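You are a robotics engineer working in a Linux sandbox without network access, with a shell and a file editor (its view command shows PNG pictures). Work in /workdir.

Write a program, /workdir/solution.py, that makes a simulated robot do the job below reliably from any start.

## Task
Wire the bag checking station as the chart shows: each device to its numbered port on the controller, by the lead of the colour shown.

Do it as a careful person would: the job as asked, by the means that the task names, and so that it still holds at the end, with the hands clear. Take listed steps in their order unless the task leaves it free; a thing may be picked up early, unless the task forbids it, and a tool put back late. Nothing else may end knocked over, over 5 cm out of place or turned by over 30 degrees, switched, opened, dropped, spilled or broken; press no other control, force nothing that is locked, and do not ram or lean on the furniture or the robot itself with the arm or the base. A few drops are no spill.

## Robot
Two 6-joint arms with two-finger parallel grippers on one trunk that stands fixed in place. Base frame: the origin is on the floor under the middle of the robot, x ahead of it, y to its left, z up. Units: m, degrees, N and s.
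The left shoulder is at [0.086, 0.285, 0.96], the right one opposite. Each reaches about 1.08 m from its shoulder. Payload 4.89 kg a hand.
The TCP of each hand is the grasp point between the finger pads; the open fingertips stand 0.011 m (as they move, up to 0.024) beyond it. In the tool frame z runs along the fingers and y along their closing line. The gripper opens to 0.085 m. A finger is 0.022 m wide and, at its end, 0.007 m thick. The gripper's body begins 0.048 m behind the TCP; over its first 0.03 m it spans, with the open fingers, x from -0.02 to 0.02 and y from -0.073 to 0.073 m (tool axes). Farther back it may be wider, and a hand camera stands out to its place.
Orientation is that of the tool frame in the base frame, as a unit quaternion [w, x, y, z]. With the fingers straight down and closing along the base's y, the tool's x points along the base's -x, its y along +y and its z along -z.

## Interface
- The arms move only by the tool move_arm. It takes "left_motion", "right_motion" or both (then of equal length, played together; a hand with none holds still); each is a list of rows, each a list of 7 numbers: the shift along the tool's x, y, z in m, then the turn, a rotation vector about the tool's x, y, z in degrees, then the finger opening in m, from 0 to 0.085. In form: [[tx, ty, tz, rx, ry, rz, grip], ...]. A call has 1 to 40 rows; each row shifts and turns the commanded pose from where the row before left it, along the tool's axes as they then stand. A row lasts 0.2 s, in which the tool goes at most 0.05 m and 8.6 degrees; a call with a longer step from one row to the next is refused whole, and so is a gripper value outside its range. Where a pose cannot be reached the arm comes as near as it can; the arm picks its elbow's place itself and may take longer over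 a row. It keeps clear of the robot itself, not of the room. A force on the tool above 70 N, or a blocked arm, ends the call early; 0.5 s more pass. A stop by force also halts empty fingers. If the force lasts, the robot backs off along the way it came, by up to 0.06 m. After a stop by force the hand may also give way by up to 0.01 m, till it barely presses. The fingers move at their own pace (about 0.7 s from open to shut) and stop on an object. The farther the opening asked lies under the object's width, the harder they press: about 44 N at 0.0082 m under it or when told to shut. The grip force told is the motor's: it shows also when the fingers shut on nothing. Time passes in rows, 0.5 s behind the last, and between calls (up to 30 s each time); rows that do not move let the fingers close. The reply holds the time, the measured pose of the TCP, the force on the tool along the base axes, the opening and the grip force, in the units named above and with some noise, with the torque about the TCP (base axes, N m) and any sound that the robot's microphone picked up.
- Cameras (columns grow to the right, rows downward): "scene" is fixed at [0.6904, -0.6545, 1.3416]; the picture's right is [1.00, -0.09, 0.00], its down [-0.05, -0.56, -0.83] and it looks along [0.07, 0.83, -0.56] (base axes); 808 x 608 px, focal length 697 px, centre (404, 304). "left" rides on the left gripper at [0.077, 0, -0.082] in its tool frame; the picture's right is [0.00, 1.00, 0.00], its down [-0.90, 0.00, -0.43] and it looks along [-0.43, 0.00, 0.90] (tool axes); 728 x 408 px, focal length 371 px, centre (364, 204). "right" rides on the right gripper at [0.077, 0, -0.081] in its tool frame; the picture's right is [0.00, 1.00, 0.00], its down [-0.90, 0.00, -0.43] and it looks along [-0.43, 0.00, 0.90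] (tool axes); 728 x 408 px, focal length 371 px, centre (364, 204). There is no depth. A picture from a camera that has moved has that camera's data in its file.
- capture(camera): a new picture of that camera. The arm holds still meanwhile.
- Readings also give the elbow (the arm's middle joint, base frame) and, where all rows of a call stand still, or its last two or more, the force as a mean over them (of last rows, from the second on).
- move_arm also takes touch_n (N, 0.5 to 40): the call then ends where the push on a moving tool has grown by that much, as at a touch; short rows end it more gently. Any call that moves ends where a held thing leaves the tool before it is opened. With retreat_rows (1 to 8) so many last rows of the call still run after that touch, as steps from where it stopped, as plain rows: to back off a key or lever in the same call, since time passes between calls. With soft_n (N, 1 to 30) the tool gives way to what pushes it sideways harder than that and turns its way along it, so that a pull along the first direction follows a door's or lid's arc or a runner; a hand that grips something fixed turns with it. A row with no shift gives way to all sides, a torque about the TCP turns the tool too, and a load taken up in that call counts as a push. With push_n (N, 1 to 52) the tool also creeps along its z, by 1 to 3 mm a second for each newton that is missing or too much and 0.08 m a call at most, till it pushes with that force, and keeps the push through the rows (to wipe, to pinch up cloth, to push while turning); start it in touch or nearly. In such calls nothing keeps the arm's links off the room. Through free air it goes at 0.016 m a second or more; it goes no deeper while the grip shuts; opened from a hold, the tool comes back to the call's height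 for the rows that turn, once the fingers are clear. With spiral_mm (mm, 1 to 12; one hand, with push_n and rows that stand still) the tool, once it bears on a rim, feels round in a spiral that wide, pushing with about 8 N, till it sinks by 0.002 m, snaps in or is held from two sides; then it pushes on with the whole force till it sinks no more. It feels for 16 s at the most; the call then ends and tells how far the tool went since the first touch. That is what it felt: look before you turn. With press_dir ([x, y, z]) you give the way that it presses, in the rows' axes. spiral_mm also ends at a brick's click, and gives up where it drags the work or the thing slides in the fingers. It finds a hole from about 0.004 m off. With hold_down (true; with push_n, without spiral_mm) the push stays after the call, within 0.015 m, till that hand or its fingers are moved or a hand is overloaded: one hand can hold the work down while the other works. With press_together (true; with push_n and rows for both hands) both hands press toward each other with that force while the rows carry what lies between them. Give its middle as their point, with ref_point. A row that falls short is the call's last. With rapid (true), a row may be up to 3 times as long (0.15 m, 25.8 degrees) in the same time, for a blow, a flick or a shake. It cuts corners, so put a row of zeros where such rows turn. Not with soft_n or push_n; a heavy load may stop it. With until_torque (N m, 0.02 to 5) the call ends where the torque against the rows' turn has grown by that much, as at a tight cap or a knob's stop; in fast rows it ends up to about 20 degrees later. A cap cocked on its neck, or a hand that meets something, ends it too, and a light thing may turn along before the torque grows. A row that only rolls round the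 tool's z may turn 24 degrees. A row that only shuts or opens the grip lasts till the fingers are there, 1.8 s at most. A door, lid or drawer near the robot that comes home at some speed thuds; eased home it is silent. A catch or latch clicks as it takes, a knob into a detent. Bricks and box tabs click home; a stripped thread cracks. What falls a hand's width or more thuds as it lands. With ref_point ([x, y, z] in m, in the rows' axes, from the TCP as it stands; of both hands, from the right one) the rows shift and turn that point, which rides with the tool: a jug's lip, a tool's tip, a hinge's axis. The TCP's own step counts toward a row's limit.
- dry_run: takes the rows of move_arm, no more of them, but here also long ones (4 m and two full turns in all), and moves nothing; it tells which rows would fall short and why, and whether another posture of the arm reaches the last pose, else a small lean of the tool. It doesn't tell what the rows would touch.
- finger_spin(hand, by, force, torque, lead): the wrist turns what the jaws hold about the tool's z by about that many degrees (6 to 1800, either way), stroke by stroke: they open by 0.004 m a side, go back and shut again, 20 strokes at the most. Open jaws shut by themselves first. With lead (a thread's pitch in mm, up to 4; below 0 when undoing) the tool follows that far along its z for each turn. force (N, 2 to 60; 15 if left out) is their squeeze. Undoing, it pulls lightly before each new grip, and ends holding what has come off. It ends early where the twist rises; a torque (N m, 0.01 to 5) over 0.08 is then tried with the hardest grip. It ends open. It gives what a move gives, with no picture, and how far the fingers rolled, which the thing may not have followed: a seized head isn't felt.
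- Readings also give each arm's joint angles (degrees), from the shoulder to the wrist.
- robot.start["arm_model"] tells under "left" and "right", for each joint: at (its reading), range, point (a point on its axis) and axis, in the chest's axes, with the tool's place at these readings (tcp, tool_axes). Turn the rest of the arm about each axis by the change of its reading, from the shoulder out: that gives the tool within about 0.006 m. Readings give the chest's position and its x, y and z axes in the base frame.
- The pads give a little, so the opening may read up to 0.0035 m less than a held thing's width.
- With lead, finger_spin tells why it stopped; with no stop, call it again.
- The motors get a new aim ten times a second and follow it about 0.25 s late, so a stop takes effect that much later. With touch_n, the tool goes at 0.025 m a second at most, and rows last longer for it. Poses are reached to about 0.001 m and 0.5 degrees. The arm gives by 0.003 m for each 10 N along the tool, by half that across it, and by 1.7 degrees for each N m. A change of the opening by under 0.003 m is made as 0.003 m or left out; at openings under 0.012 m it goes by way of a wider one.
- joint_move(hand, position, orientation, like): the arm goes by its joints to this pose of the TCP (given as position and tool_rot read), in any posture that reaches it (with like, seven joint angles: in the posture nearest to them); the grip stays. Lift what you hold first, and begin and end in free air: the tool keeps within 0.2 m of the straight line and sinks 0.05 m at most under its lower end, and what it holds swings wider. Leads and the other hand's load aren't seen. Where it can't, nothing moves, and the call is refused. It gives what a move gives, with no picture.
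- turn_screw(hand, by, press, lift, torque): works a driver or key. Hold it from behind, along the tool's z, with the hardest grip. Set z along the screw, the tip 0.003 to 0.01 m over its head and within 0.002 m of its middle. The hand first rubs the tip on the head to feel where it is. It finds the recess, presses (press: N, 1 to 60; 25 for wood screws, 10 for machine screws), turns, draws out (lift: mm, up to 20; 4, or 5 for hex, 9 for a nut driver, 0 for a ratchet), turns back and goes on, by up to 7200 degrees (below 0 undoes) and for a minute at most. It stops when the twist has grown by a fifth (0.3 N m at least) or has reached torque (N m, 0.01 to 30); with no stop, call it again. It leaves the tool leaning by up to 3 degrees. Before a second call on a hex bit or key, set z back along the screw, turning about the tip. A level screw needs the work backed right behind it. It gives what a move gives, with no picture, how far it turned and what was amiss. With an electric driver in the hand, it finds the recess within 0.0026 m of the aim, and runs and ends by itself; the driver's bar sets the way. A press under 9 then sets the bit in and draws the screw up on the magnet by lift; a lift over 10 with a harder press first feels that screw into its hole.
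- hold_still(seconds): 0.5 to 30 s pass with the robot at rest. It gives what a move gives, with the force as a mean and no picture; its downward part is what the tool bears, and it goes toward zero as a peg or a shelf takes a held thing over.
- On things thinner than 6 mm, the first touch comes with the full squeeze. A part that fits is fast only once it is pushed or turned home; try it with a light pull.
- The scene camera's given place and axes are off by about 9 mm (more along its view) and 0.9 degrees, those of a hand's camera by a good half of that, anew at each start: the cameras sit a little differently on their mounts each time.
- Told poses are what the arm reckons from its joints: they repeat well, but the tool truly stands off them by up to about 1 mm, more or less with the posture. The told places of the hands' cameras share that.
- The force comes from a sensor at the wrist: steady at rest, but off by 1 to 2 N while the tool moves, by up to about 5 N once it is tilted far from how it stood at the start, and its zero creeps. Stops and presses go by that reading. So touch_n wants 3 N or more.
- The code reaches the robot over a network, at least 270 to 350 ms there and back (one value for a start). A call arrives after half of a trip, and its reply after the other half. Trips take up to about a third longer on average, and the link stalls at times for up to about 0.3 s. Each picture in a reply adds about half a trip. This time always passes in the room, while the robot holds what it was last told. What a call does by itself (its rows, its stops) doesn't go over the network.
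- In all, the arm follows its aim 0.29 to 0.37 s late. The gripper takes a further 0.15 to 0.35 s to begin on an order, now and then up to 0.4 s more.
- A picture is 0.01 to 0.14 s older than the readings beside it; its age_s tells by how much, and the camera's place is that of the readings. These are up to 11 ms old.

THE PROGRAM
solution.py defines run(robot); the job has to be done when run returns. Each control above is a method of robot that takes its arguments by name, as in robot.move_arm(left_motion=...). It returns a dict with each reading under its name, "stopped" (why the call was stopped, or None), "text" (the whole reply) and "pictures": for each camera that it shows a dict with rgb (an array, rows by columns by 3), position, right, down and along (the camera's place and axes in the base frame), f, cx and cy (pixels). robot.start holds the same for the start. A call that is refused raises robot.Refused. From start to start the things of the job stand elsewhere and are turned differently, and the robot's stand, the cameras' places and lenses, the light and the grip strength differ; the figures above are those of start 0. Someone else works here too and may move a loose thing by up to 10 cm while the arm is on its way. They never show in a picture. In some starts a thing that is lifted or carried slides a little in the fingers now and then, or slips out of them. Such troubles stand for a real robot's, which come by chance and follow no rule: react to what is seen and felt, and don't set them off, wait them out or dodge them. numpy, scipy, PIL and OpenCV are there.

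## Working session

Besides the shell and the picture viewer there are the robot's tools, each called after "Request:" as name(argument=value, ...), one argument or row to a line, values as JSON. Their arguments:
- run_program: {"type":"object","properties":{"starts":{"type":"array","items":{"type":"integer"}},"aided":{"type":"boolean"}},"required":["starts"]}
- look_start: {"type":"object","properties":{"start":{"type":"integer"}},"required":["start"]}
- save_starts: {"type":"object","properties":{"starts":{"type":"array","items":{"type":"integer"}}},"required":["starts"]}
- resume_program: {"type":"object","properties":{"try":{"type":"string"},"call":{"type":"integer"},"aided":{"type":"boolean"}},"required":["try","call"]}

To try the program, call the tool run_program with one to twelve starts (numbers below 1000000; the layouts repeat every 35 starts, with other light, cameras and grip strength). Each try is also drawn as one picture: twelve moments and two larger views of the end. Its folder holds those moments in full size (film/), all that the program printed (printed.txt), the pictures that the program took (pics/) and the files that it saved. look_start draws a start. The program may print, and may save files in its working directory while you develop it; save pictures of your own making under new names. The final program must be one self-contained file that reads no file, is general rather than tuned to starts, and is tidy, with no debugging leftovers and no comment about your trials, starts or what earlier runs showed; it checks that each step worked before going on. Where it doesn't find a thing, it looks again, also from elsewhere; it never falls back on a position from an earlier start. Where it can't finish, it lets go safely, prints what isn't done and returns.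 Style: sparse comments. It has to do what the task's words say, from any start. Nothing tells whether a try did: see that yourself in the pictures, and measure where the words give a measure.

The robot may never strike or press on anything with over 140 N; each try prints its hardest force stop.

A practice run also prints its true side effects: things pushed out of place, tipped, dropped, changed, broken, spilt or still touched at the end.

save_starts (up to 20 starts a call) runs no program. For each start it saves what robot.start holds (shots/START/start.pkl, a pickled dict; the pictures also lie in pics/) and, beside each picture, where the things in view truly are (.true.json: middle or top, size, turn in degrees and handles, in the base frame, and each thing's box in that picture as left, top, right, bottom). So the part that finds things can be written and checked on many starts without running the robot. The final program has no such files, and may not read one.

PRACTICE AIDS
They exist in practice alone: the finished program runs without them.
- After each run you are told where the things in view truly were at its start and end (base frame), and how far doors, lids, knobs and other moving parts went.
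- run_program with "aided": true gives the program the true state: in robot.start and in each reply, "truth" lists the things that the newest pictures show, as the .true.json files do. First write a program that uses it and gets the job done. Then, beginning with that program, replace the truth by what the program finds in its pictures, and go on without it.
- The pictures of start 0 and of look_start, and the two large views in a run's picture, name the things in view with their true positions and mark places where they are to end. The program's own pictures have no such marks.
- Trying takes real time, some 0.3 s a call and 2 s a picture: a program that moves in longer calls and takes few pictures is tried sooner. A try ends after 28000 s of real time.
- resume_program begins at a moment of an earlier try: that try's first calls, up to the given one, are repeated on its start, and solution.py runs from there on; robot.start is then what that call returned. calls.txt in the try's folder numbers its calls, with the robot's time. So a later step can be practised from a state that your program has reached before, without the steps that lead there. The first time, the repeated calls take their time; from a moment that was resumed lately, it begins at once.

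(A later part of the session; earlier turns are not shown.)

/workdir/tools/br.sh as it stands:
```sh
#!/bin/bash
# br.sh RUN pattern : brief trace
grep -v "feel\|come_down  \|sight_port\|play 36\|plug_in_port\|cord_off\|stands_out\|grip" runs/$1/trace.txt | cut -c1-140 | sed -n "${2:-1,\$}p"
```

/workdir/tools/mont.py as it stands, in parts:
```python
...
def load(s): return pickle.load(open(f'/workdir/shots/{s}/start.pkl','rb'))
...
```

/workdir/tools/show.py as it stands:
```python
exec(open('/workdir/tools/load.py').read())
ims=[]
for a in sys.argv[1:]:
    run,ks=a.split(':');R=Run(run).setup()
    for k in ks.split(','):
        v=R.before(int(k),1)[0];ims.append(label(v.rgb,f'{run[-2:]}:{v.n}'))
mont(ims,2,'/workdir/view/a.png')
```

View /workdir/runs/050_start248/film.png

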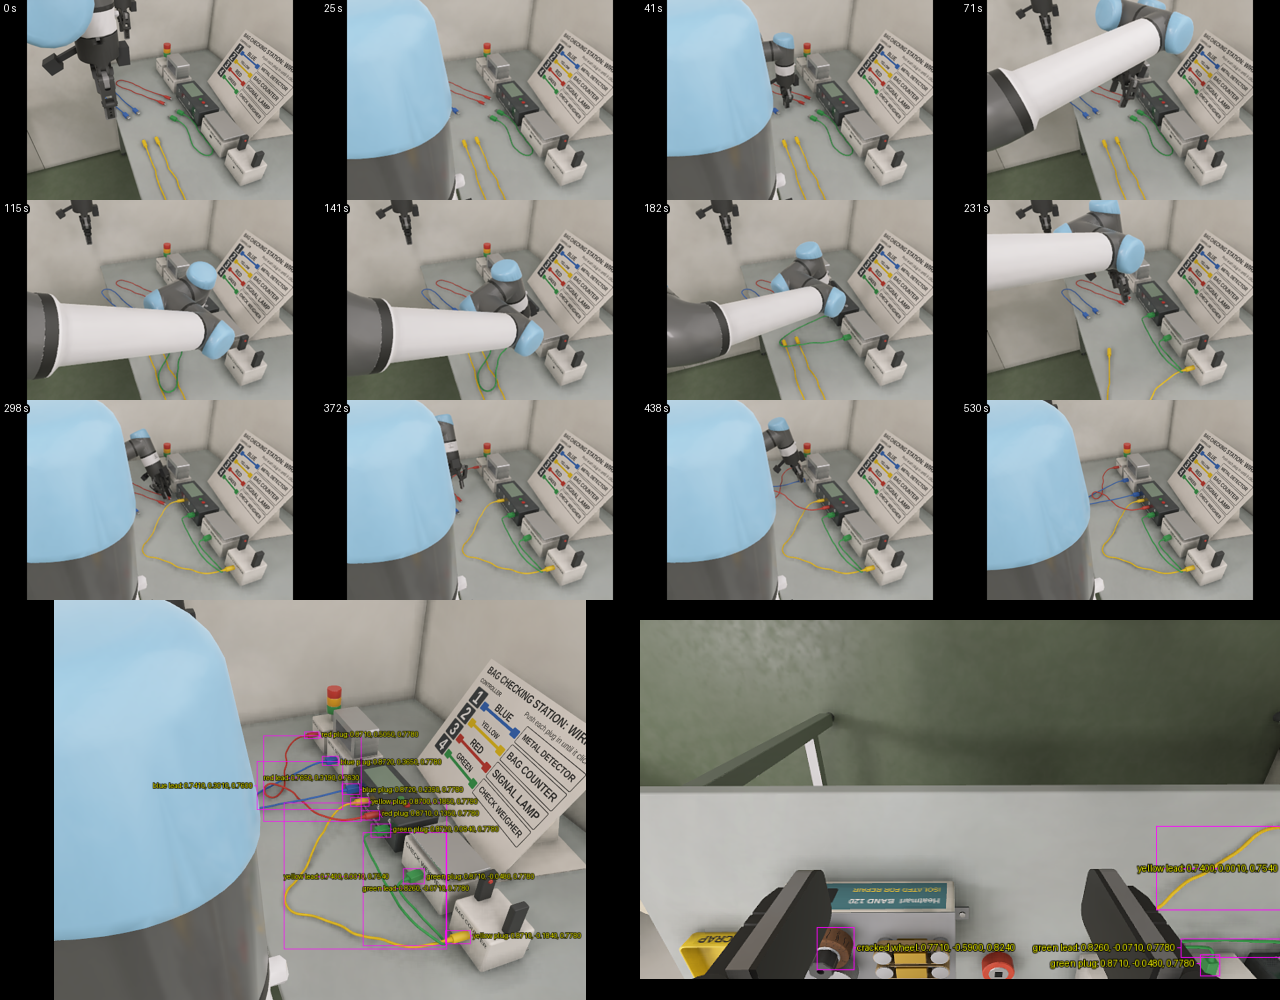

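```bash
cd /workdir && tools/br.sh 050_start248 | sed -n 1,60p | cut -c1-170
```

```text
 33   touch_table  -> None 0.739844038603466
 43   touch_table  -> None 0.7395543735346197
 43 LEADS [(1, 'blue', 'P(0.2363,0.7766) P(0.3667,0.7768)'), (2, 'yellow', 'P(0.1862,0.7766) P(-0.1867,0.7772)'), (3, 'red', 'P(0.1359,0.776
 43   find_plugs  -> b(0.6796,0.2232,0.7468 h-71 p3 r0 f0.92) b(0.6340,0.2079,0.7468 h-72 p1 r-5 f0.85) 
 43   find_plugs  -> y(0.6622,0.0276,0.7465 h89 p0 r-0 f0.95) y(0.7103,0.0267,0.7465 h89 p-3 r0 f0.93) 
 43   find_plugs  -> r(0.8429,0.2687,0.7467 h-53 p-3 r0 f0.92) r(0.8036,0.2410,0.7467 h-53 p-5 r0 f0.91) 
 43   find_plugs  -> g(0.8550,0.1456,0.7465 h122 p2 r6 f0.97) g(0.8132,0.1213,0.7465 h121 p2 r-5 f0.96) 
 43   best  -> D(s0.240 G(0.859,-0.094 h-16 t30 w0.016 c0) swing-30 draw0.12 -> g(0.7937,0.0424,0.7465 h59 p0 r0 f0.00)) 
 43   best  -> D(s0.180 G(0.837,-0.080 h-64 t30 w0.016 c0) swing-30 draw0.05 -> g(0.7928,0.0756,0.7465 h66 p0 r0 f0.00)) 
 43   order  -> green yellow red blue 
 43 STEP green
 49   find_plugs  -> g(0.8548,0.1457,0.7465 h122 p2 r6 f0.96) g(0.8136,0.1214,0.7465 h121 p2 r-4 f0.92) 
 49   plan_grasp  -> None 
 49   plan_grasp  -> None 
 49   best  -> D(s0.240 G(0.860,-0.094 h-15 t30 w0.016 c0) swing-30 draw0.12 -> g(0.7940,0.0422,0.7465 h60 p0 r0 f0.00)) 
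 57 STEP green
 63   find_plugs  -> g(0.7956,0.0304,0.7465 h86 p3 r-4 f0.96) g(0.7474,0.0264,0.7465 h86 p4 r-3 f0.95) 
 63   plan_grasp  -> G(0.795,0.028 h86 t20 w0.032 c0) 
 63   plan_grasp  -> G(0.747,0.024 h86 t20 w0.032 c0) 
 63 CONNECT green right g(0.7956,0.0304,0.7465 h86 p3 r-4 f0.96) P(-0.0461,0.7775)
 65   look_again  -> g(0.7959,0.0314,0.7463 h85 p-1 r0 f1.00) 
 65   plan_grasp  -> G(0.796,0.029 h85 t20 w0.032 c0) 
 71   fit_held  -> g(0.8426,-0.0475,0.7769 h0 p0 r0 f0.96) 
 77 STEP green
 83   find_plugs  -> g(0.7476,0.0260,0.7465 h87 p1 r-3 f0.95) 
 83   plan_grasp  -> G(0.748,0.024 h87 t20 w0.032 c0) 
 83 CONNECT green right g(0.7476,0.0260,0.7465 h87 p1 r-3 f0.95) P(0.0858,0.7763)
 85   look_again  -> g(0.7477,0.0270,0.7463 h86 p-1 r0 f1.00) 
 85   plan_grasp  -> G(0.748,0.025 h86 t20 w0.032 c0) 
 91   fit_held  -> g(0.8441,0.0845,0.7748 h0 p-0 r0 f0.92) 
 98 STEP yellow
104   find_plugs  -> y(0.7104,0.0270,0.7466 h89 p-2 r0 f0.93) y(0.6622,0.0279,0.7465 h89 p-0 r-0 f0.81) 
104   plan_grasp  -> G(0.710,0.025 h89 t20 w0.030 c0) 
104   plan_grasp  -> None 
104 CONNECT yellow right y(0.7104,0.0270,0.7466 h89 p-2 r0 f0.93) P(-0.1867,0.7772)
106   look_again  -> y(0.7106,0.0276,0.7464 h89 p-0 r0 f0.99) 
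106   plan_grasp  -> G(0.711,0.026 h89 t20 w0.030 c8) 
112   fit_held  -> y(0.8453,-0.1876,0.7775 h-0 p-0 r-0 f0.87) 
118 STEP yellow
124   find_plugs  -> y(0.6655,-0.0160,0.7466 h73 p-5 r0 f0.91) 
124   plan_grasp  -> G(0.665,-0.018 h73 t20 w0.030 c0) 
124 CONNECT yellow left y(0.6655,-0.0160,0.7466 h73 p-5 r0 f0.91) P(0.1862,0.7766)
127   look_again  -> y(0.6655,-0.0137,0.7466 h73 p-1 r0 f0.99) 
127   plan_grasp  -> G(0.665,-0.016 h73 t20 w0.030 c0) 
133   fit_held  -> y(0.8477,0.1854,0.7752 h-0 p0 r-0 f0.81) 
140 STEP red
146   find_plugs  -> r(0.8428,0.2687,0.7468 h-53 p-3 r0 f0.93) r(0.8036,0.2411,0.7468 h-53 p-5 r-0 f0.92) 
146   plan_grasp  -> None 
146   best  -> L(G(0.846,0.264 h-53 t30 w0.023 c54) swing-43 draw0 -> r(0.7528,0.2087,0.7468 h-96 p0 r0 f0.00)) 
148   look_again  -> r(0.8428,0.2682,0.7465 h-55 p-1 r0 f0.99) 
154 STEP red
160   find_plugs  -> r(0.7532,0.2086,0.7468 h-93 p-4 r0 f0.93) r(0.8050,0.2388,0.7468 h-49 p-5 r0 f0.92) 
160   plan_grasp  -> G(0.804,0.240 h-49 t20 w0.030 c0) 
160   plan_grasp  -> G(0.753,0.211 h-93 t20 w0.030 c0) 
160 CONNECT red left r(0.8050,0.2388,0.7468 h-49 p-5 r0 f0.92) P(0.5071,0.7770)
162   look_again  -> r(0.8053,0.2383,0.7465 h-51 p-1 r0 f0.99) 
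162   plan_grasp  -> G(0.804,0.240 h-51 t20 w0.030 c0) 
168   fit_held  -> r(0.8457,0.5077,0.7749 h1 p0 r-0 f0.82) 
174 STEP red
180   find_plugs  -> r(0.7166,0.2973,0.7467 h-82 p5 r-0 f0.92) 
```

```bash
cd /workdir && sed -n '/^3[5-9][0-9] \|^4[0-8][0-9] /p' runs/050_start277/trace.txt | grep -v "plug_in_port" | cut -c1-150 | head -120
```

```text
350   find_plugs  -> g(0.7653,-0.0563,0.7461 h60 p-0 r-6 f0.95) g(0.7189,-0.0496,0.7460 h72 p-1 r-4 f0.94) 
350   plan_grasp  -> G(0.764,-0.058 h60 t20 w0.032 c0) 
350   plan_grasp  -> None 
350   plan_grasp  -> None 
350 CONNECT green right g(0.7653,-0.0563,0.7461 h60 p-0 r-6 f0.95) P(-0.0457,0.7771)
352   look_again  -> g(0.7660,-0.0545,0.7459 h59 p-3 r0 f0.99) 
352   plan_grasp  -> G(0.765,-0.056 h59 t20 w0.032 c0) 
354   feel  -> True [ 0.7611 -0.0629  0.7651] F[-0.2, 0.2, 0.5]
354   come_down  -> True 
356   grip right 0.0000 -> None (0.016, 26.1)
358   fit_held  -> g(0.8427,-0.0455,0.7751 h0 p0 r-0 f0.99) 
358   sight_port  -> [0.885, -0.0455, 0.777] 
360   feel  -> False [ 0.8515 -0.0459  0.799 ] F[-0.9, 0.5, -0.1]
361   play 36 [ 0.8539 -0.0461  0.7981] [-4.5, 0.7, -1.3] None 
362   play 36 [ 0.8578 -0.0459  0.7982] [-16.2, -1.2, 0.2] None 
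363   play 36 [ 0.8586 -0.0458  0.7983] [-23.6, -2.7, 0.8] None 
364   play spiral [ 0.8584 -0.046   0.797 ] [-6.4, 4.3, -1.4] None 
365   play 36 [ 0.8593 -0.046   0.7968] [-16.0, 0.7, -0.2] None 
366   play 36 [ 0.8631 -0.0459  0.7968] [-11.6, 1.2, -1.6] snap 
367   grip right 0.0280 -> None (0.028, 0.0)
368 STEP green
374   find_plugs  -> g(0.7957,0.0411,0.7460 h39 p4 r-5 f0.91) 
374   plan_grasp  -> G(0.794,0.040 h39 t20 w0.032 c0) 
374 CONNECT green right g(0.7957,0.0411,0.7460 h39 p4 r-5 f0.91) P(0.0854,0.7767)
376   look_again  -> g(0.7965,0.0419,0.7457 h38 p-2 r-0 f0.99) 
376   plan_grasp  -> G(0.795,0.041 h38 t20 w0.032 c0) 
378   feel  -> True [0.7885 0.0356 0.765 ] F[0.4, 0.5, 1.5]
378   come_down  -> True 
380   grip right 0.0000 -> None (0.016, 26.0)
382   fit_held  -> g(0.8424,0.0855,0.7749 h0 p0 r0 f0.96) 
382   sight_port  -> [0.8852, 0.0843, 0.7769] 
384   feel  -> False [0.8505 0.0844 0.7986] F[-3.1, 1.0, -0.8]
385   play 36 [0.855  0.0839 0.7974] [-4.4, 0.0, -1.0] None 
386   play 36 [0.8584 0.0841 0.7977] [-16.8, -3.8, 0.1] None 
387   play 36 [0.8619 0.084  0.7975] [-13.0, -0.3, 0.3] snap 
388   grip right 0.0280 -> None (0.028, 0.0)
392   stands_out left r(0.8706,0.5055,0.7768 h0 p0 r0 f0.00) -> 0.0005 
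394   stands_out left b(0.8708,0.3654,0.7766 h0 p0 r0 f0.00) -> -0.0006 
397   stands_out left y(0.8711,0.1855,0.7768 h0 p0 r0 f0.00) -> -0.0002 
400   stands_out left r(0.8712,0.1355,0.7767 h0 p0 r0 f0.00) -> 0.0024 
402 PRESS_HOME left r(0.8712,0.1355,0.7767 h0 p0 r0 f0.00) P(0.1356,0.7767)
403   grip left 0.0240 -> None (0.024, 0.0)
405   grip left 0.0000 -> None (0.0056, 23.9)
406   play 36 [0.8297 0.1355 0.7942] [-9.5, 1.9, 0.3] None 
407   play 36 [0.8304 0.1355 0.7943] [-17.2, 2.4, 1.9] None 
408   play 36 [0.8306 0.1354 0.7945] [-25.5, 3.7, 2.8] None 
409   play 36 [0.8279 0.1351 0.7896] [12.1, 2.4, 1.8] None d): the force on the tool passed its limit at 70 N (the readings
410   play 36 [0.8273 0.1348 0.7888] [3.9, 3.1, 1.5] None 
411   play 36 [0.8277 0.1346 0.7878] [-6.5, 2.7, 0.0] None 
412   play 36 [0.8275 0.1347 0.7861] [-9.7, 1.6, 0.5] None 
413   play 36 [0.8291 0.1347 0.7877] [-6.5, 1.7, 0.2] None 
414   play 36 [0.8283 0.1346 0.7865] [-11.7, 2.1, 0.1] None 
415   play 36 [0.8288 0.1355 0.7854] [-13.3, 2.6, 0.6] None 
416   play 36 [0.8289 0.1342 0.7854] [-15.6, 1.0, 0.8] None 
417   play 36 [0.829  0.1348 0.7846] [-19.4, 2.0, 0.6] None 
418   play 36 [0.8285 0.1342 0.784 ] [-22.0, 1.9, 0.6] None 
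419   play 36 [0.8307 0.1349 0.7851] [-19.9, 2.5, 0.4] None 
420   play 36 [0.8305 0.1348 0.7833] [-24.0, 1.8, 0.6] None 
421   play 36 [0.8305 0.1357 0.7832] [-25.9, 3.2, 0.7] None 
422   play 36 [0.8309 0.1343 0.7835] [-27.0, -0.6, 0.8] None 
423   play 36 [0.8313 0.1349 0.7828] [-30.3, 1.9, 0.3] None 
424   grip left 0.0152 -> None (0.0148, 0.0)
427   stands_out left r(0.8712,0.1355,0.7767 h0 p0 r0 f0.00) -> 0.0029 
428 PRESS_HOME left r(0.8712,0.1355,0.7767 h0 p0 r0 f0.00) P(0.1356,0.7767)
429   grip left 0.0240 -> None (0.024, 0.0)
431   grip left 0.0000 -> None (0.0024, 25.7)
432   play 36 [0.83   0.135  0.7952] [-7.5, 1.8, 1.1] None 
433   play 36 [0.8318 0.134  0.7944] [-12.1, 2.2, 0.6] None 
434   play 36 [0.8337 0.1346 0.7938] [-14.5, 1.6, 1.2] None 
435   play 36 [0.8351 0.1335 0.7942] [-21.1, 2.8, 2.4] None 
436   play 36 [0.8362 0.1337 0.7945] [-24.9, 2.7, 0.7] None 
437   play 36 [0.8376 0.1338 0.7945] [-32.9, 3.4, 3.2] None 
438   play 36 [0.8371 0.1341 0.794 ] [-32.5, 3.5, 1.0] None 
439   play 36 [0.8391 0.1341 0.7954] [-28.1, 3.8, 4.5] None 
440   play 36 [0.8389 0.1346 0.7953] [-31.9, 4.0, 2.4] None 
441   play 36 [0.839  0.1358 0.7956] [-31.2, 7.6, 3.3] None 
442   play 36 [0.8392 0.134  0.7964] [-30.9, 1.2, 2.2] None 
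443   play 36 [0.8391 0.1353 0.7966] [-32.1, 5.7, 4.2] None 
444   play 36 [0.8382 0.1355 0.7961] [-33.1, 3.1, 0.9] None 
445   play 36 [0.8401 0.1355 0.7988] [-27.6, 3.7, 6.0] None 
446   play 36 [0.8396 0.1355 0.7979] [-32.2, 2.2, 3.7] None 
447   play 36 [0.8396 0.1366 0.7984] [-32.9, 4.2, 1.7] None 
448   play 36 [0.8395 0.1346 0.7989] [-31.9, 1.3, 4.4] None 
449   play 36 [0.8395 0.1358 0.799 ] [-32.3, 2.6, 3.9] None 
450   grip left 0.0136 -> None (0.014, 0.2)
453   stands_out left r(0.8712,0.1355,0.7767 h0 p0 r0 f0.00) -> 0.0008 
456   stands_out right g(0.8712,0.0843,0.7769 h-0 p0 r0 f0.00) -> -0.0006 
459   stands_out right g(0.8710,-0.0455,0.7770 h-0 p0 r0 f0.00) -> -0.0004 
461   stands_out right y(0.8709,-0.1856,0.7772 h-0 p0 r0 f0.00) -> 0.0008 
461 STEP blue
468   find_plugs  -> b(0.6892,0.2127,0.7460 h-119 p2 r2 f0.89) 
468   plan_grasp  -> G(0.690,0.214 h-119 t20 w0.032 c0) 
468 CONNECT blue left b(0.6892,0.2127,0.7460 h-119 p2 r2 f0.89) P(0.2354,0.7767)
470   look_again  -> b(0.6890,0.2124,0.7456 h-119 p-3 r0 f0.99) 
470   plan_grasp  -> G(0.690,0.214 h-119 t20 w0.032 c0) 
472   feel  -> True [0.6943 0.2216 0.765 ] F[-1.5, 1.8, -0.4]
472   come_down  -> True 
474   grip left 0.0000 -> None (0.016, 25.4)
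476   fit_held  -> b(0.8430,0.2350,0.7753 h-0 p0 r-0 f0.97) 
476   sight_port  -> [0.885, 0.2354, 0.7765] 
478   feel  -> False [0.8498 0.236  0.7989] F[-1.8, 1.3, 1.0]
479   play 36 [0.8523 0.2357 0.7981] [-5.8, 2.0, -1.2] None 
480   play 36 [0.857  0.2359 0.7983] [-14.0, 3.5, -0.8] None 
481   play 36 [0.8615 0.2357 0.798 ] [-10.1, 1.8, -0.6] snap 
482   grip left 0.0280 -> None (0.028, 0.0)
485   stands_out left r(0.8706,0.5055,0.7768 h0 p0 r0 f0.00) -> 0.0007 
488   stands_out left b(0.8708,0.3654,0.7766 h0 p0 r0 f0.00) -> -0.0004 
```

```bash
cd /workdir && python tools/show.py 050_start277:400,427,453,497; tools/br.sh 050_start277 | grep -n "" | sed -n 8,140p | cut -c1-150 | grep -v "plan_grasp\|look_again"
```

```text
8: 43   best  -> None 
9: 43   order  -> red blue yellow green 
10: 43 STEP red
11: 50   find_plugs  -> r(0.8570,0.2373,0.7459 h-126 p2 r-0 f0.94) r(0.8167,0.2664,0.7460 h-125 p4 r-0 f0.93) 
13: 50   best  -> L(G(0.861,0.242 h54 t45 w0.023 c110) swing25 draw0 -> r(0.7670,0.1323,0.7459 h-101 p0 r0 f0.00)) 
15: 58 STEP red
16: 64   find_plugs  -> r(0.7894,0.1747,0.7460 h-93 p-4 r0 f0.92) r(0.8171,0.2636,0.7460 h-117 p-2 r0 f0.71) 
18: 64   best  -> L(G(0.824,0.276 h63 t15 w0.023 c141) swing30 draw0 -> r(0.7421,0.1436,0.7460 h-87 p0 r0 f0.00)) 
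20: 72 STEP red
21: 78   find_plugs  -> r(0.7420,0.1447,0.7461 h-100 p-0 r0 f0.93) r(0.7959,0.1849,0.7460 h-99 p-1 r-0 f0.91) 
24: 78 CONNECT red left r(0.7959,0.1849,0.7460 h-99 p-1 r-0 f0.91) P(0.5053,0.7768)
27: 82   !! come_down the fingers came down on something
28: 83 STEP red
29: 89   find_plugs  -> r(0.7420,0.1448,0.7461 h-100 p-0 r0 f0.93) r(0.7959,0.1849,0.7460 h-99 p-2 r-0 f0.90) 
32: 89 CONNECT red left r(0.7959,0.1849,0.7460 h-99 p-2 r-0 f0.90) P(0.5053,0.7768)
35: 93   !! come_down the fingers came down on something
36: 94 STEP red
37:100   find_plugs  -> r(0.7425,0.1446,0.7461 h-100 p2 r0 f0.93) r(0.7959,0.1848,0.7460 h-99 p-1 r-0 f0.91) 
38:100   best  -> L(G(0.797,0.191 h81 t15 w0.023 c26) swing22 draw0 -> r(0.7959,0.1248,0.7460 h-78 p0 r0 f0.00)) 
40:108 STEP red
41:114   find_plugs  -> r(0.7438,0.1443,0.7459 h-96 p-7 r-0 f0.93) r(0.7952,0.1250,0.7460 h-72 p-8 r-0 f0.92) 
44:114 CONNECT red left r(0.7952,0.1250,0.7460 h-72 p-8 r-0 f0.92) P(0.5053,0.7768)
47:122   fit_held  -> r(0.8467,0.5042,0.7751 h-1 p0 r-0 f0.95) 
48:128   play spiral [0.8616 0.5062 0.7983] [-1.5, 0.6, 0.2] snap d): it sank and bears again, or is held from two sides; the comm
49:130 STEP red
50:136   find_plugs  -> r(0.7440,0.2282,0.7460 h-115 p3 r0 f0.97) 
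52:136   best  -> D(s0.180 G(0.829,0.415 h29 t15 w0.016 c0) swing15 draw0.03 -> r(0.7483,0.2579,0.7460 h-98 p0 r0 f0.00)) 
53:144 STEP red
54:150   find_plugs  -> r(0.7453,0.2662,0.7460 h-81 p2 r0 f0.94) 
56:150 CONNECT red left r(0.7453,0.2662,0.7460 h-81 p2 r0 f0.94) P(0.1354,0.7765)
59:158   fit_held  -> r(0.8432,0.1348,0.7763 h-0 p-0 r-0 f0.93) 
60:164 STEP blue
61:170   find_plugs  -> b(0.7194,0.2099,0.7459 h-93 p-4 r3 f0.92) b(0.7663,0.2061,0.7460 h-98 p3 r3 f0.46) 
63:170   best  -> L(G(0.766,0.206 h82 t0 w0.025 c31) swing-1 draw0 -> b(0.7513,0.1161,0.7460 h-98 p0 r0 f0.00)) 
65:178 STEP blue
66:184   find_plugs  -> b(0.6985,0.1556,0.7459 h-90 p0 r1 f0.91) b(0.7515,0.1170,0.7460 h-93 p-6 r4 f0.72) 
68:184   best  -> L(G(0.751,0.109 h87 t0 w0.025 c32) swing-2 draw0 -> b(0.7515,0.0570,0.7460 h-95 p0 r0 f0.00)) 
70:192 STEP blue
71:198   find_plugs  -> b(0.7004,0.1505,0.7460 h-91 p7 r1 f0.87) b(0.7554,0.1076,0.7459 h-99 p-7 r4 f0.73) 
73:198   best  -> L(G(0.755,0.108 h81 t0 w0.025 c15) swing-2 draw0 -> b(0.7554,0.0626,0.7459 h-100 p0 r0 f0.00)) 
75:204   play 5.5 [0.7555 0.0626 0.7692] [-1.6, 0.9, 1.0] None d): the force on the tool changed by as much as was asked; the c
76:204   !! lift a move was stopped: stopped in row 6 (left hand): the force on the tool changed by as much as was asked; the commanded pose no
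77:206 STEP blue
78:212   find_plugs  -> b(0.6998,0.1509,0.7460 h-90 p5 r1 f0.91) b(0.7566,0.0807,0.7460 h-98 p-6 r3 f0.89) 
81:212 CONNECT blue left b(0.7566,0.0807,0.7460 h-98 p-6 r3 f0.89) P(0.3654,0.7767)
84:214   !! pick there is no room to take the plug
85:215 STEP blue
86:221   find_plugs  -> b(0.6999,0.1507,0.7460 h-90 p4 r1 f0.93) b(0.7566,0.0805,0.7460 h-98 p-7 r3 f0.92) 
89:221 CONNECT blue left b(0.7566,0.0805,0.7460 h-98 p-7 r3 f0.92) P(0.3654,0.7767)
92:223   !! pick there is no room to take the plug
93:224 STEP blue
94:230   find_plugs  -> b(0.7000,0.1508,0.7460 h-89 p0 r2 f0.91) b(0.7567,0.0807,0.7460 h-98 p-7 r3 f0.91) 
95:230   best  -> L(G(0.757,0.081 h82 t0 w0.025 c14) swing5 draw0 -> b(0.7717,-0.0093,0.7460 h-93 p0 r0 f0.00)) 
97:238 STEP blue
98:244   find_plugs  -> b(0.6671,0.1765,0.7460 h-124 p4 r5 f0.90) b(0.7735,0.0184,0.7461 h-100 p-6 r2 f0.87) 
100:244   best  -> L(G(0.772,0.011 h80 t0 w0.025 c29) swing25 draw0 -> b(0.7585,0.0334,0.7461 h-76 p0 r0 f0.00)) 
102:252 STEP blue
103:258   find_plugs  -> b(0.7616,0.0344,0.7460 h-102 p-6 r3 f0.92) b(0.6663,0.1760,0.7460 h-126 p4 r6 f0.90) 
106:258 CONNECT blue left b(0.7616,0.0344,0.7460 h-102 p-6 r3 f0.92) P(0.3654,0.7767)
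109:266   fit_held  -> b(0.8438,0.3646,0.7758 h-0 p-0 r-0 f0.97) 
110:273 STEP yellow
111:280   find_plugs  -> y(0.6441,0.1007,0.7460 h107 p-3 r0 f0.95) y(0.6904,0.1143,0.7461 h106 p-1 r0 f0.94) 
114:280 CONNECT yellow right y(0.6904,0.1143,0.7461 h106 p-1 r0 f0.94) P(-0.1856,0.7773)
117:288   fit_held  -> y(0.8455,-0.1847,0.7765 h0 p-0 r-0 f0.95) 
118:294 STEP yellow
119:300   find_plugs  -> y(0.6724,-0.0321,0.7460 h75 p1 r0 f0.93) 
121:300 CONNECT yellow left y(0.6724,-0.0321,0.7460 h75 p1 r0 f0.93) P(0.1854,0.7766)
124:309   fit_held  -> y(0.8453,0.1851,0.7759 h0 p0 r-0 f0.93) 
125:315 STEP green
126:322   find_plugs  -> g(0.8058,0.0196,0.7460 h106 p1 r-4 f0.93) g(0.8521,0.0325,0.7460 h107 p2 r-4 f0.93) 
129:322   best  -> None 
130:322   best  -> None 
133:322   best  -> L(G(0.806,0.020 h-74 t0 w0.025 c30) swing0 draw0 -> g(0.7758,0.0496,0.7460 h106 p0 r0 f0.00)) 
135:330 STEP green
136:336   find_plugs  -> g(0.7761,0.0505,0.7460 h108 p3 r-3 f0.96) g(0.8522,0.0329,0.7460 h107 p1 r-3 f0.96) 
139:336   best  -> D(s0.300 G(0.780,-0.116 h85 t0 w0.016 c0) swing-15 draw0.07 -> g(0.8062,-0.0199,0.7460 h49 p0 r0 f0.00)) 
140:344 STEP green
```

View /workdir/view/a.png

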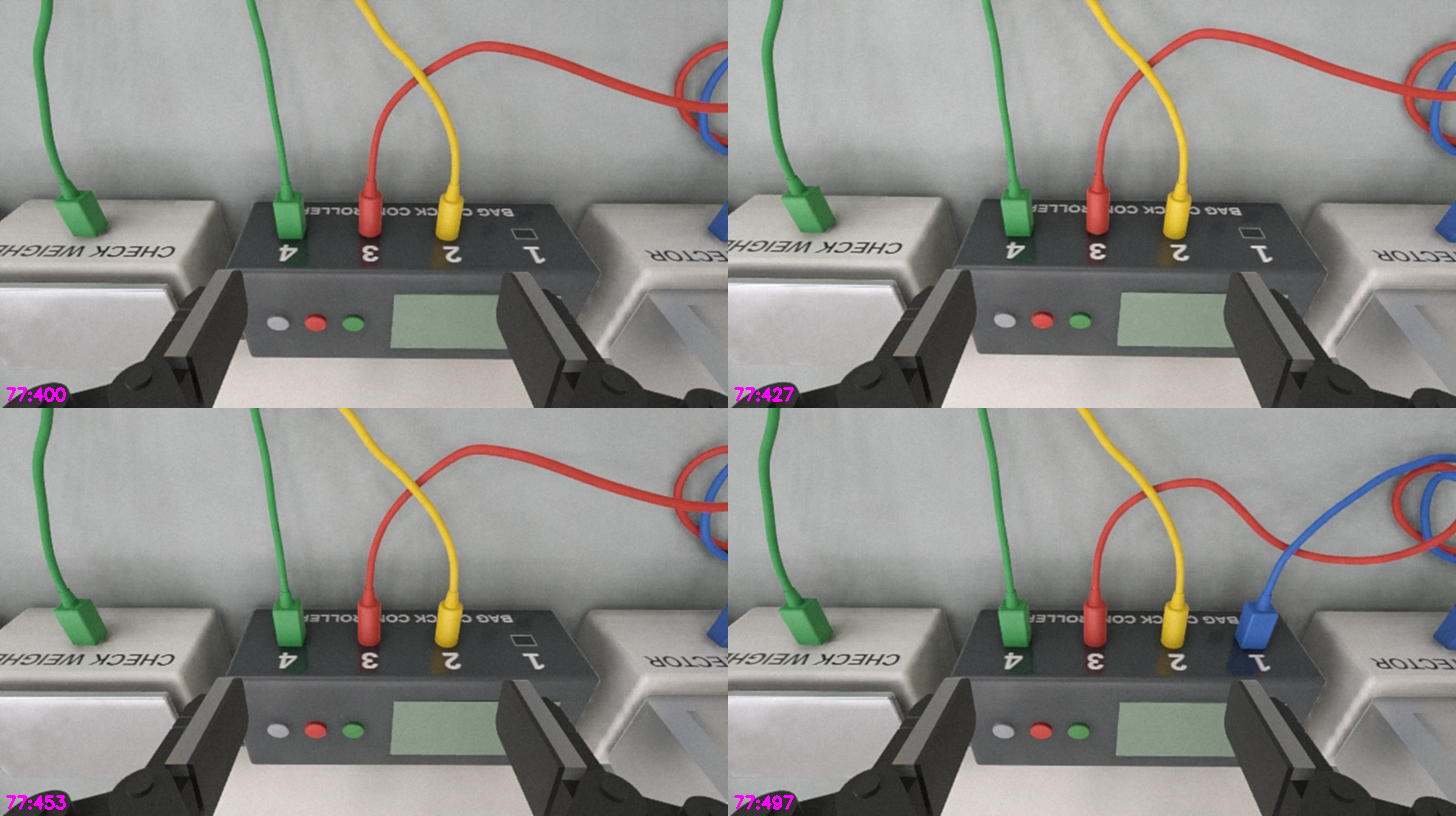

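```bash
cd /workdir && python - <<'E'
import pickle
for s in (277,274,248):
    L=pickle.load(open(f'/workdir/runs/050_start{s}/log.pkl','rb'))
    print(s,[(i,r['heard']) for i,(n,kw,r) in enumerate(L) if r.get('heard')])
L=pickle.load(open(f'/workdir/runs/050_start277/log.pkl','rb'))
for i in list(range(159,164))+list(range(404,413)):
    n,kw,r=L[i]; print(i,n,[[round(x,4) for x in row] for row in kw.get('left_motion',[])][:3],r.get('left_position'),r.get('left_wrist_force'),r.get('left_ft_torque'),r.get('left_gripper_width'),r.get('heard'))
print(L[409][2]['text'])
E
sed -n '/^150 CONNECT/,/^164 STEP/p' runs/050_start277/trace.txt | cut -c1-150
```

```text
277 [(128, 'snap'), (162, 'snap'), (271, 'snap'), (292, 'snap'), (313, 'snap'), (366, 'snap'), (387, 'snap'), (481, 'snap')]
274 [(63, 'snap'), (84, 'snap'), (132, 'snap'), (182, 'snap'), (276, 'snap'), (310, 'snap'), (336, 'snap'), (398, 'pop'), (511, 'snap'), (589, 'snap')]
248 [(75, 'snap'), (96, 'snap'), (116, 'snap'), (138, 'snap'), (172, 'snap'), (192, 'snap'), (212, 'snap'), (232, 'snap')]
159 move_arm [[-0.0141, 0.0009, 0.0046, 0.0268, -0.1842, 0.0741, 0.0]] [0.8486, 0.1363, 0.7976] [-0.9, 1.4, 0.1] [-0.17, -0.1, -0.05] 0.0136 None
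160 move_arm [[-0.0009, 0.0, 0.0003, 0.0, 0.0, 0.0, 0.0], [-0.0009, 0.0, 0.0003, 0.0, 0.0, 0.0, 0.0], [-0.0009, 0.0, 0.0003, 0.0, 0.0, 0.0, 0.0]] [0.8553, 0.1358, 0.7975] [-4.5, 1.9, -1.4] [-0.21, -0.04, -0.03] 0.0136 None
161 move_arm [[-0.0016, 0.0, 0.0007, 0.0, 0.0, 0.0, 0.0], [-0.0016, 0.0, 0.0007, 0.0, 0.0, 0.0, 0.0]] [0.8579, 0.136, 0.7976] [-10.0, 2.6, 0.5] [-0.16, 0.03, 0.01] 0.0136 None
162 move_arm [[-0.002, 0.0001, 0.0007, 0.0, 0.0, 0.0, 0.0], [-0.002, 0.0001, 0.0007, 0.0, 0.0, 0.0, 0.0], [-0.002, 0.0001, 0.0007, 0.0, 0.0, 0.0, 0.0]] [0.8634, 0.1358, 0.7974] [-9.6, 3.1, 1.1] [-0.19, 0.02, -0.03] 0.0136 snap
163 move_arm [[0.0, 0.0, 0.0, 0.0, 0.0, 0.0, 0.0256], [0.0, 0.0, 0.0, 0.0, 0.0, 0.0, 0.0256]] [0.8634, 0.1358, 0.7974] [-1.3, 1.7, 0.3] [-0.22, -0.15, -0.06] 0.0256 None
404 move_arm [[-0.0, 0.0001, 0.0081, -0.0057, -0.0154, -0.0158, 0.024], [-0.0, 0.0001, 0.0081, -0.0057, -0.0154, -0.0158, 0.024], [-0.0, 0.0001, 0.0081, -0.0057, -0.0154, -0.0158, 0.024]] [0.8275, 0.1359, 0.7952] [-0.9, 1.1, 0.7] [-0.14, -0.11, -0.03] 0.024 None
405 move_arm [[0.0, 0.0, 0.0, 0.0, 0.0, 0.0, 0.0], [0.0, 0.0, 0.0, 0.0, 0.0, 0.0, 0.0]] [0.8276, 0.136, 0.7947] [-0.5, 1.3, 0.7] [-0.19, -0.09, -0.06] 0.0056 None
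406 move_arm [[-0.0024, 0.0, 0.0009, 0.0, 0.0, 0.0, 0.0], [-0.0024, 0.0, 0.0009, 0.0, 0.0, 0.0, 0.0]] [0.8297, 0.1355, 0.7942] [-9.5, 1.9, 0.3] [-0.17, 0.02, 0.01] 0.0056 None
407 move_arm [[-0.0014, 0.0001, 0.0005, 0.0, 0.0, 0.0, 0.0], [-0.0014, 0.0001, 0.0005, 0.0, 0.0, 0.0, 0.0]] [0.8304, 0.1355, 0.7943] [-17.2, 2.4, 1.9] [-0.19, 0.13, -0.03] 0.0056 None
408 move_arm [[-0.0014, 0.0001, 0.0004, 0.0, 0.0, 0.0, 0.0], [-0.0014, 0.0001, 0.0004, 0.0, 0.0, 0.0, 0.0]] [0.8306, 0.1354, 0.7945] [-25.5, 3.7, 2.8] [-0.23, 0.31, -0.02] 0.0056 None
409 move_arm [[-0.0015, 0.0002, 0.0003, 0.0, 0.0, 0.0, 0.0], [-0.0015, 0.0002, 0.0003, 0.0, 0.0, 0.0, 0.0]] [0.8279, 0.1351, 0.7896] [12.1, 2.4, 1.8] [-0.3, -0.24, -0.1] 0.0032 None
410 move_arm [[-0.0015, 0.0001, 0.0004, 0.0, 0.0, 0.0, 0.0], [-0.0015, 0.0001, 0.0004, 0.0, 0.0, 0.0, 0.0]] [0.8273, 0.1348, 0.7888] [3.9, 3.1, 1.5] [-0.32, -0.07, -0.08] 0.0032 None
411 move_arm [[-0.0015, 0.0002, 0.0004, 0.0, 0.0, 0.0, 0.0], [-0.0015, 0.0002, 0.0004, 0.0, 0.0, 0.0, 0.0]] [0.8277, 0.1346, 0.7878] [-6.5, 2.7, 0.0] [-0.29, 0.11, -0.05] 0.0032 None
412 move_arm [[-0.0009, 0.0002, 0.0004, -0.0144, -2.9999, -0.0162, 0.0]] [0.8275, 0.1347, 0.7861] [-9.7, 1.6, 0.5] [-0.24, 0.21, -0.05] 0.0032 None
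t: 926.9
left_position: [0.8279, 0.1351, 0.7896]
left_tool_rot: [0.148, 0.001, 0.989, 0.003]
left_wrist_force: [12.1, 2.4, 1.8]
left_ft_torque: [-0.3, -0.24, -0.1]
left_gripper_width: 0.0032
left_gripper_force: 22.8
left_joint angles: [12.1, 51.1, 0.0, 75.5, 143.3, 93.8, 11.4]
left_elbow: [0.3821, 0.3442, 1.2269]
right_position: [0.5034, -0.431, 1.0411]
right_tool_rot: [0.001, -0.002, 1.0, 0.001]
right_wrist_force: [-0.2, 0.0, 0.0]
right_ft_torque: [-0.03, 0.01, 0.03]
right_gripper_width: 0.028
right_gripper_force: 0.0
right_joint angles: [-19.1, -7.8, 0.0, 112.3, 104.5, 89.9, -19.3]
right_elbow: [0.008, -0.3942, 1.3809]
left joints allow a turn about the tool's z of: [180.0, -160.0]
chest position: [0.0004, 0.0001, 0.9599]
chest axes: [[1.0, 0.0, -0.0004], [0.0, 1.0, 0.0], [0.0004, 0.0, 1.0]]
stops so far: 1, the hardest at 70 N
stopped in row 2 (left hand): the force on the tool passed its limit at 70 N (the readings are from after the stop); the commanded pose is now the measured one
150 CONNECT red left r(0.7453,0.2662,0.7460 h-81 p2 r0 f0.94) P(0.1354,0.7765)
152   look_again  -> r(0.7453,0.2652,0.7458 h-81 p0 r0 f0.99) 
152   plan_grasp  -> G(0.746,0.267 h-81 t20 w0.022 c15) 
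154   feel  -> True [0.7459 0.275  0.7658] F[-2.1, 1.2, -0.2]
154   come_down  -> True 
156   grip left 0.0000 -> None (0.014, 25.5)
158   fit_held  -> r(0.8432,0.1348,0.7763 h-0 p-0 r-0 f0.93) 
158   sight_port  -> [0.8852, 0.1356, 0.7767] 
160   feel  -> False [0.8553 0.1358 0.7975] F[-4.5, 1.9, -1.4]
161   play 36 [0.8579 0.136  0.7976] [-10.0, 2.6, 0.5] None 
162   play 36 [0.8634 0.1358 0.7974] [-9.6, 3.1, 1.1] snap 
163   grip left 0.0256 -> None (0.0256, 0.0)
164 STEP blue
```

```bash
cd /workdir && tools/br.sh 050_start274 | cut -c1-150 | grep -v "plan_grasp\|look_again\|stands_out\|fit_held"
```

```text
 33   touch_table  -> None 0.7396610976776192
 43   touch_table  -> None 0.7389610976776192
 43 LEADS [(1, 'blue', 'P(0.1850,0.7767) P(0.3152,0.7765)'), (2, 'yellow', 'P(0.1350,0.7765) P(-0.2355,0.7772)'), (3, 'red', 'P(0.0852,0.776
 43   find_plugs  -> b(0.6718,0.2063,0.7466 h-113 p2 r1 f0.88) b(0.7155,0.1872,0.7465 h-114 p2 r1 f0.86) 
 43   find_plugs  -> y(0.7181,0.0471,0.7461 h104 p1 r-0 f0.94) y(0.6729,0.0439,0.7460 h116 p-0 r0 f0.93) 
 43   find_plugs  -> r(0.8683,0.2306,0.7465 h-98 p-1 r-0 f0.94) r(0.8209,0.2378,0.7465 h-98 p-0 r0 f0.92) 
 43   best  -> None 
 43   find_plugs  -> g(0.8274,-0.0118,0.7460 h92 p1 r-4 f0.92) g(0.7911,-0.0178,0.7460 h84 p1 r-5 f0.90) 
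 43   best  -> D(s0.210 G(0.822,-0.242 h35 t0 w0.016 c0) swing-30 draw0.05 -> g(0.8014,-0.0545,0.7460 h59 p0 r0 f0.00)) 
 43   order  -> blue red green yellow 
 43 STEP blue
 50   find_plugs  -> b(0.7157,0.1872,0.7466 h-114 p1 r4 f0.90) b(0.6716,0.2064,0.7466 h-113 p1 r1 f0.88) 
 50 CONNECT blue left b(0.7157,0.1872,0.7466 h-114 p1 r4 f0.90) P(0.3152,0.7765)
 65 STEP blue
 71   find_plugs  -> b(0.6734,0.2136,0.7466 h-80 p-3 r0 f0.94) 
 71 CONNECT blue left b(0.6734,0.2136,0.7466 h-80 p-3 r0 f0.94) P(0.1850,0.7767)
 86 STEP red
 92   find_plugs  -> r(0.8683,0.2307,0.7466 h-98 p-0 r-0 f0.96) r(0.8205,0.2380,0.7466 h-99 p1 r0 f0.94) 
 92   best  -> D(s0.300 G(0.819,0.513 h26 t30 w0.016 c0) swing30 draw0.09 -> r(0.8087,0.2982,0.7466 h-49 p0 r0 f0.00)) 
100 STEP red
106   find_plugs  -> r(0.7580,0.3039,0.7466 h-62 p2 r0 f0.64) r(0.8074,0.3178,0.7466 h-59 p2 r0 f0.61) 
106   best  -> L(G(0.806,0.319 h-59 t30 w0.023 c210) swing22 draw0 -> r(0.8224,0.3628,0.7466 h-37 p0 r0 f0.00)) 
114 STEP red
120   find_plugs  -> r(0.8233,0.3616,0.7466 h-52 p3 r0 f0.91) r(0.7581,0.3040,0.7466 h-61 p1 r0 f0.62) 
120 CONNECT red left r(0.8233,0.3616,0.7466 h-52 p3 r0 f0.91) P(0.4556,0.7763)
134 STEP red
140   find_plugs  -> r(0.7570,0.3061,0.7466 h-56 p1 r-0 f0.61) 
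140   best  -> L(G(0.753,0.313 h-56 t0 w0.023 c217) swing5 draw0 -> r(0.7720,0.2461,0.7466 h-51 p0 r0 f0.00)) 
145   !! lift the fingers did not get the plug
149 STEP red
155   find_plugs  -> r(0.7744,0.3185,0.7466 h-43 p1 r0 f0.63) 
155   best  -> L(G(0.769,0.324 h-43 t0 w0.023 c128) swing-6 draw0 -> r(0.7894,0.2435,0.7466 h-49 p0 r0 f0.00)) 
163 STEP red
169   find_plugs  -> r(0.7893,0.2456,0.7466 h-49 p-4 r-0 f0.93) 
169 CONNECT red left r(0.7893,0.2456,0.7466 h-49 p-4 r-0 f0.93) P(0.0852,0.7767)
184 STEP green
191   find_plugs  -> g(0.8275,-0.0117,0.7459 h94 p4 r-3 f0.93) g(0.7911,-0.0176,0.7459 h83 p-1 r-4 f0.91) 
191   best  -> D(s0.210 G(0.822,-0.242 h35 t0 w0.016 c0) swing-30 draw0.05 -> g(0.8015,-0.0544,0.7459 h59 p0 r0 f0.00)) 
199 STEP green
205   find_plugs  -> g(0.7777,-0.0672,0.7460 h49 p1 r-6 f0.94) g(0.8117,-0.0671,0.7459 h65 p2 r-9 f0.92) 
205 CONNECT green right g(0.7777,-0.0672,0.7460 h49 p1 r-6 f0.94) P(0.0354,0.7768)
207   !! pick there is no room to take the plug
208 STEP green
214   find_plugs  -> g(0.7777,-0.0671,0.7458 h49 p2 r-5 f0.93) g(0.8116,-0.0668,0.7458 h64 p1 r-8 f0.92) 
214 CONNECT green right g(0.7777,-0.0671,0.7458 h49 p2 r-5 f0.93) P(0.0354,0.7768)
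216   !! pick there is no room to take the plug
217 STEP green
223   find_plugs  -> g(0.7777,-0.0671,0.7458 h49 p2 r-6 f0.92) g(0.8116,-0.0668,0.7458 h65 p2 r-7 f0.91) 
223 CONNECT green right g(0.8116,-0.0668,0.7458 h65 p2 r-7 f0.91) P(-0.0954,0.7772)
227   !! come_down the fingers came down on something
228 STEP green
234   find_plugs  -> g(0.7782,-0.0665,0.7458 h49 p2 r-5 f0.92) g(0.8117,-0.0668,0.7458 h63 p1 r-9 f0.89) 
234 CONNECT green right g(0.8117,-0.0668,0.7458 h63 p1 r-9 f0.89) P(-0.0954,0.7772)
238   !! come_down the fingers came down on something
239 STEP green
245   find_plugs  -> g(0.7782,-0.0664,0.7459 h49 p1 r-5 f0.94) g(0.8115,-0.0669,0.7459 h64 p1 r-7 f0.93) 
245   best  -> L(G(0.818,-0.054 h64 t15 w0.025 c38) swing-23 draw0 -> g(0.8265,-0.1119,0.7459 h41 p0 r0 f0.00)) 
253 STEP green
259   find_plugs  -> g(0.7798,-0.0648,0.7459 h50 p1 r-6 f0.94) g(0.8282,-0.1129,0.7459 h43 p-1 r-8 f0.92) 
259 CONNECT green right g(0.8282,-0.1129,0.7459 h43 p-1 r-8 f0.92) P(-0.0954,0.7772)
273   play spiral [ 0.8559 -0.0922  0.7963] [-8.6, -5.9, -4.3] None 
278 STEP green
284   find_plugs  -> g(0.7801,-0.0642,0.7459 h47 p1 r-5 f0.94) 
284   best  -> L(G(0.780,-0.064 h47 t0 w0.025 c8) swing8 draw0 -> g(0.7951,-0.0192,0.7459 h55 p0 r0 f0.00)) 
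292 STEP yellow
298   find_plugs  -> y(0.6734,0.0394,0.7460 h100 p-0 r0 f0.96) y(0.7178,0.0478,0.7460 h105 p0 r-0 f0.96) 
298 CONNECT yellow right y(0.7178,0.0478,0.7460 h105 p0 r-0 f0.96) P(-0.2355,0.7772)
312 STEP yellow
318   find_plugs  -> y(0.6943,-0.0354,0.7460 h113 p-4 r0 f0.93) 
318 CONNECT yellow left y(0.6943,-0.0354,0.7460 h113 p-4 r0 f0.93) P(0.1350,0.7765)
333   play spiral [0.8582 0.1371 0.799 ] [-6.2, 2.1, -6.8] None 
355 STEP green
361   find_plugs  -> g(0.8615,-0.1055,0.7460 h44 p-1 r-7 f0.49) 
361   best  -> D(s0.140 G(0.743,-0.091 h-68 t0 w0.016 c0) swing0 draw0.05 -> g(0.8119,-0.0995,0.7460 h-4 p0 r0 f0.00)) 
369 STEP green
375   find_plugs  -> g(0.8550,-0.0922,0.7459 h12 p-3 r-3 f0.71) 
375   best  -> D(s0.030 G(0.804,-0.104 h10 t0 w0.016 c0) swing-45 draw0.05 -> g(0.8126,-0.0657,0.7459 h-33 p0 r0 f0.00)) 
381   play 5.5 [ 0.8092 -0.0624  0.779 ] [-2.2, -1.9, 0.0] None and): the force on the tool changed by as much as was asked; the
381   !! drag a move was stopped: stopped in row 10 (right hand): the force on the tool changed by as much as was asked; the commanded pose 
382   play 9 [ 0.8029 -0.0649  0.7781] [4.1, -4.2, 0.4] None nd): the force on the tool changed by as much as was asked; the 
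385 STEP green
391   find_plugs  -> g(0.8546,-0.0845,0.7460 h-5 p-4 r1 f0.59) 
391   best  -> D(s0.030 G(0.803,-0.080 h-4 t0 w0.016 c0) swing-45 draw0.07 -> g(0.8094,-0.0310,0.7460 h-50 p0 r0 f0.00)) 
397   play 5.5 [ 0.8191 -0.0517  0.7779] [-0.9, -3.7, -0.3] None and): the force on the tool changed by as much as was asked; the
397   !! drag a move was stopped: stopped in row 10 (right hand): the force on the tool changed by as much as was asked; the commanded pose 
398   play 9 [ 0.8006 -0.0522  0.779 ] [-1.6, -0.1, 0.1] pop nd): the force on the tool changed by as much as was asked; the 
425 STEP green
431   find_plugs  -> g(0.8575,-0.0846,0.7590 h-26 p2 r4 f0.56) g(0.8548,-0.0738,0.7460 h-9 p-3 r-2 f0.51) 
431   best  -> D(s0.190 G(0.662,-0.095 h-12 t0 w0.016 c0) swing0 draw0.03 -> g(0.8276,-0.0862,0.7590 h3 p0 r0 f0.00)) 
439 STEP green
445   find_plugs  -> g(0.8316,-0.0928,0.7460 h0 p-0 r1 f0.91) g(0.8401,-0.1168,0.7460 h-4 p-1 r-0 f0.81) 
445   best  -> L(G(0.854,-0.118 h-4 t30 w0.025 c397) swing34 draw0 -> g(0.8251,-0.0418,0.7460 h29 p0 r0 f0.00)) 
449   !! come_down the fingers came down on something
450 STEP green
456   find_plugs  -> g(0.8334,-0.0922,0.7460 h0 p-0 r1 f0.91) g(0.8406,-0.1169,0.7460 h-5 p-4 r-5 f0.87) 
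456   best  -> D(s0.180 G(0.644,-0.109 h-10 t0 w0.016 c0) swing-15 draw0.03 -> g(0.8120,-0.1080,0.7460 h-17 p0 r0 f0.00)) 
464 STEP green
470   find_plugs  -> g(0.8170,-0.1011,0.7460 h2 p3 r3 f0.75) g(0.8062,-0.1335,0.7460 h-16 p4 r6 f0.66) 
470 CONNECT green right g(0.8170,-0.1011,0.7460 h2 p3 r3 f0.75) P(0.0354,0.7768)
476   !! pick the plug does not lie flat
478 STEP green
484   find_plugs  -> g(0.8072,-0.1350,0.7461 h-18 p-2 r-7 f0.76) g(0.8174,-0.0997,0.7460 h5 p4 r3 f0.75) 
484   best  -> D(s0.020 G(0.774,-0.104 h9 t0 w0.016 c0) swing-45 draw0.03 -> g(0.7941,-0.0808,0.7460 h-40 p0 r0 f0.00)) 
492 STEP green
498   find_plugs  -> g(0.8202,-0.0735,0.7460 h-6 p-2 r-0 f0.90) g(0.8096,-0.1397,0.7459 h-26 p-3 r0 f0.84) 
498 CONNECT green right g(0.8202,-0.0735,0.7460 h-6 p-2 r-0 f0.90) P(0.0354,0.7768)
513 STEP green
519   find_plugs  -> g(0.8535,-0.1535,0.7460 h-55 p-3 r1 f0.73) 
519   best  -> L(G(0.857,-0.158 h-55 t45 w0.025 c284) swing-34 draw0 -> g(0.7785,-0.1835,0.7460 h-89 p0 r0 f0.00)) 
527 STEP green
533   find_plugs  -> g(0.7923,-0.1979,0.7462 h-95 p-10 r-0 f0.63) 
533   best  -> L(G(0.792,-0.200 h85 t30 w0.025 c140) swing-7 draw0 -> g(0.7623,-0.2129,0.7462 h-102 p0 r0 f0.00)) 
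567 STEP green
574   find_plugs  -> g(0.7786,-0.2063,0.7462 h-104 p-10 r1 f0.64) 
574 CONNECT green right g(0.7786,-0.2063,0.7462 h-104 p-10 r1 f0.64) P(-0.0954,0.7773)
588   play spiral [ 0.8571 -0.0957  0.7947] [-10.4, -1.9, 2.6] None 
615 END t 1316.9 cpu 41.3
```

```bash
cd /workdir && python tools/show.py 050_start248:102,122 050_start274:282,359,389,429; grep -l PRESS_HOME runs/0[2-5]*/trace.txt | while read f; do echo $f $(grep -c PRESS_HOME $f); done
```

```text
runs/020_start1/trace.txt 1
runs/021_start49/trace.txt 1
runs/021_start54/trace.txt 4
runs/021_start55/trace.txt 1
runs/021_start62/trace.txt 1
runs/021_start64/trace.txt 1
runs/021_start66/trace.txt 22
runs/021_start67/trace.txt 1
runs/026_start102/trace.txt 2
runs/026_start74/trace.txt 1
runs/026_start76/trace.txt 1
runs/026_start84/trace.txt 1
runs/026_start94/trace.txt 1
runs/035_start190/trace.txt 1
runs/038_start224/trace.txt 1
runs/041_start209/trace.txt 1
runs/050_start247/trace.txt 1
runs/050_start260/trace.txt 1
runs/050_start270/trace.txt 1
runs/050_start277/trace.txt 2
```

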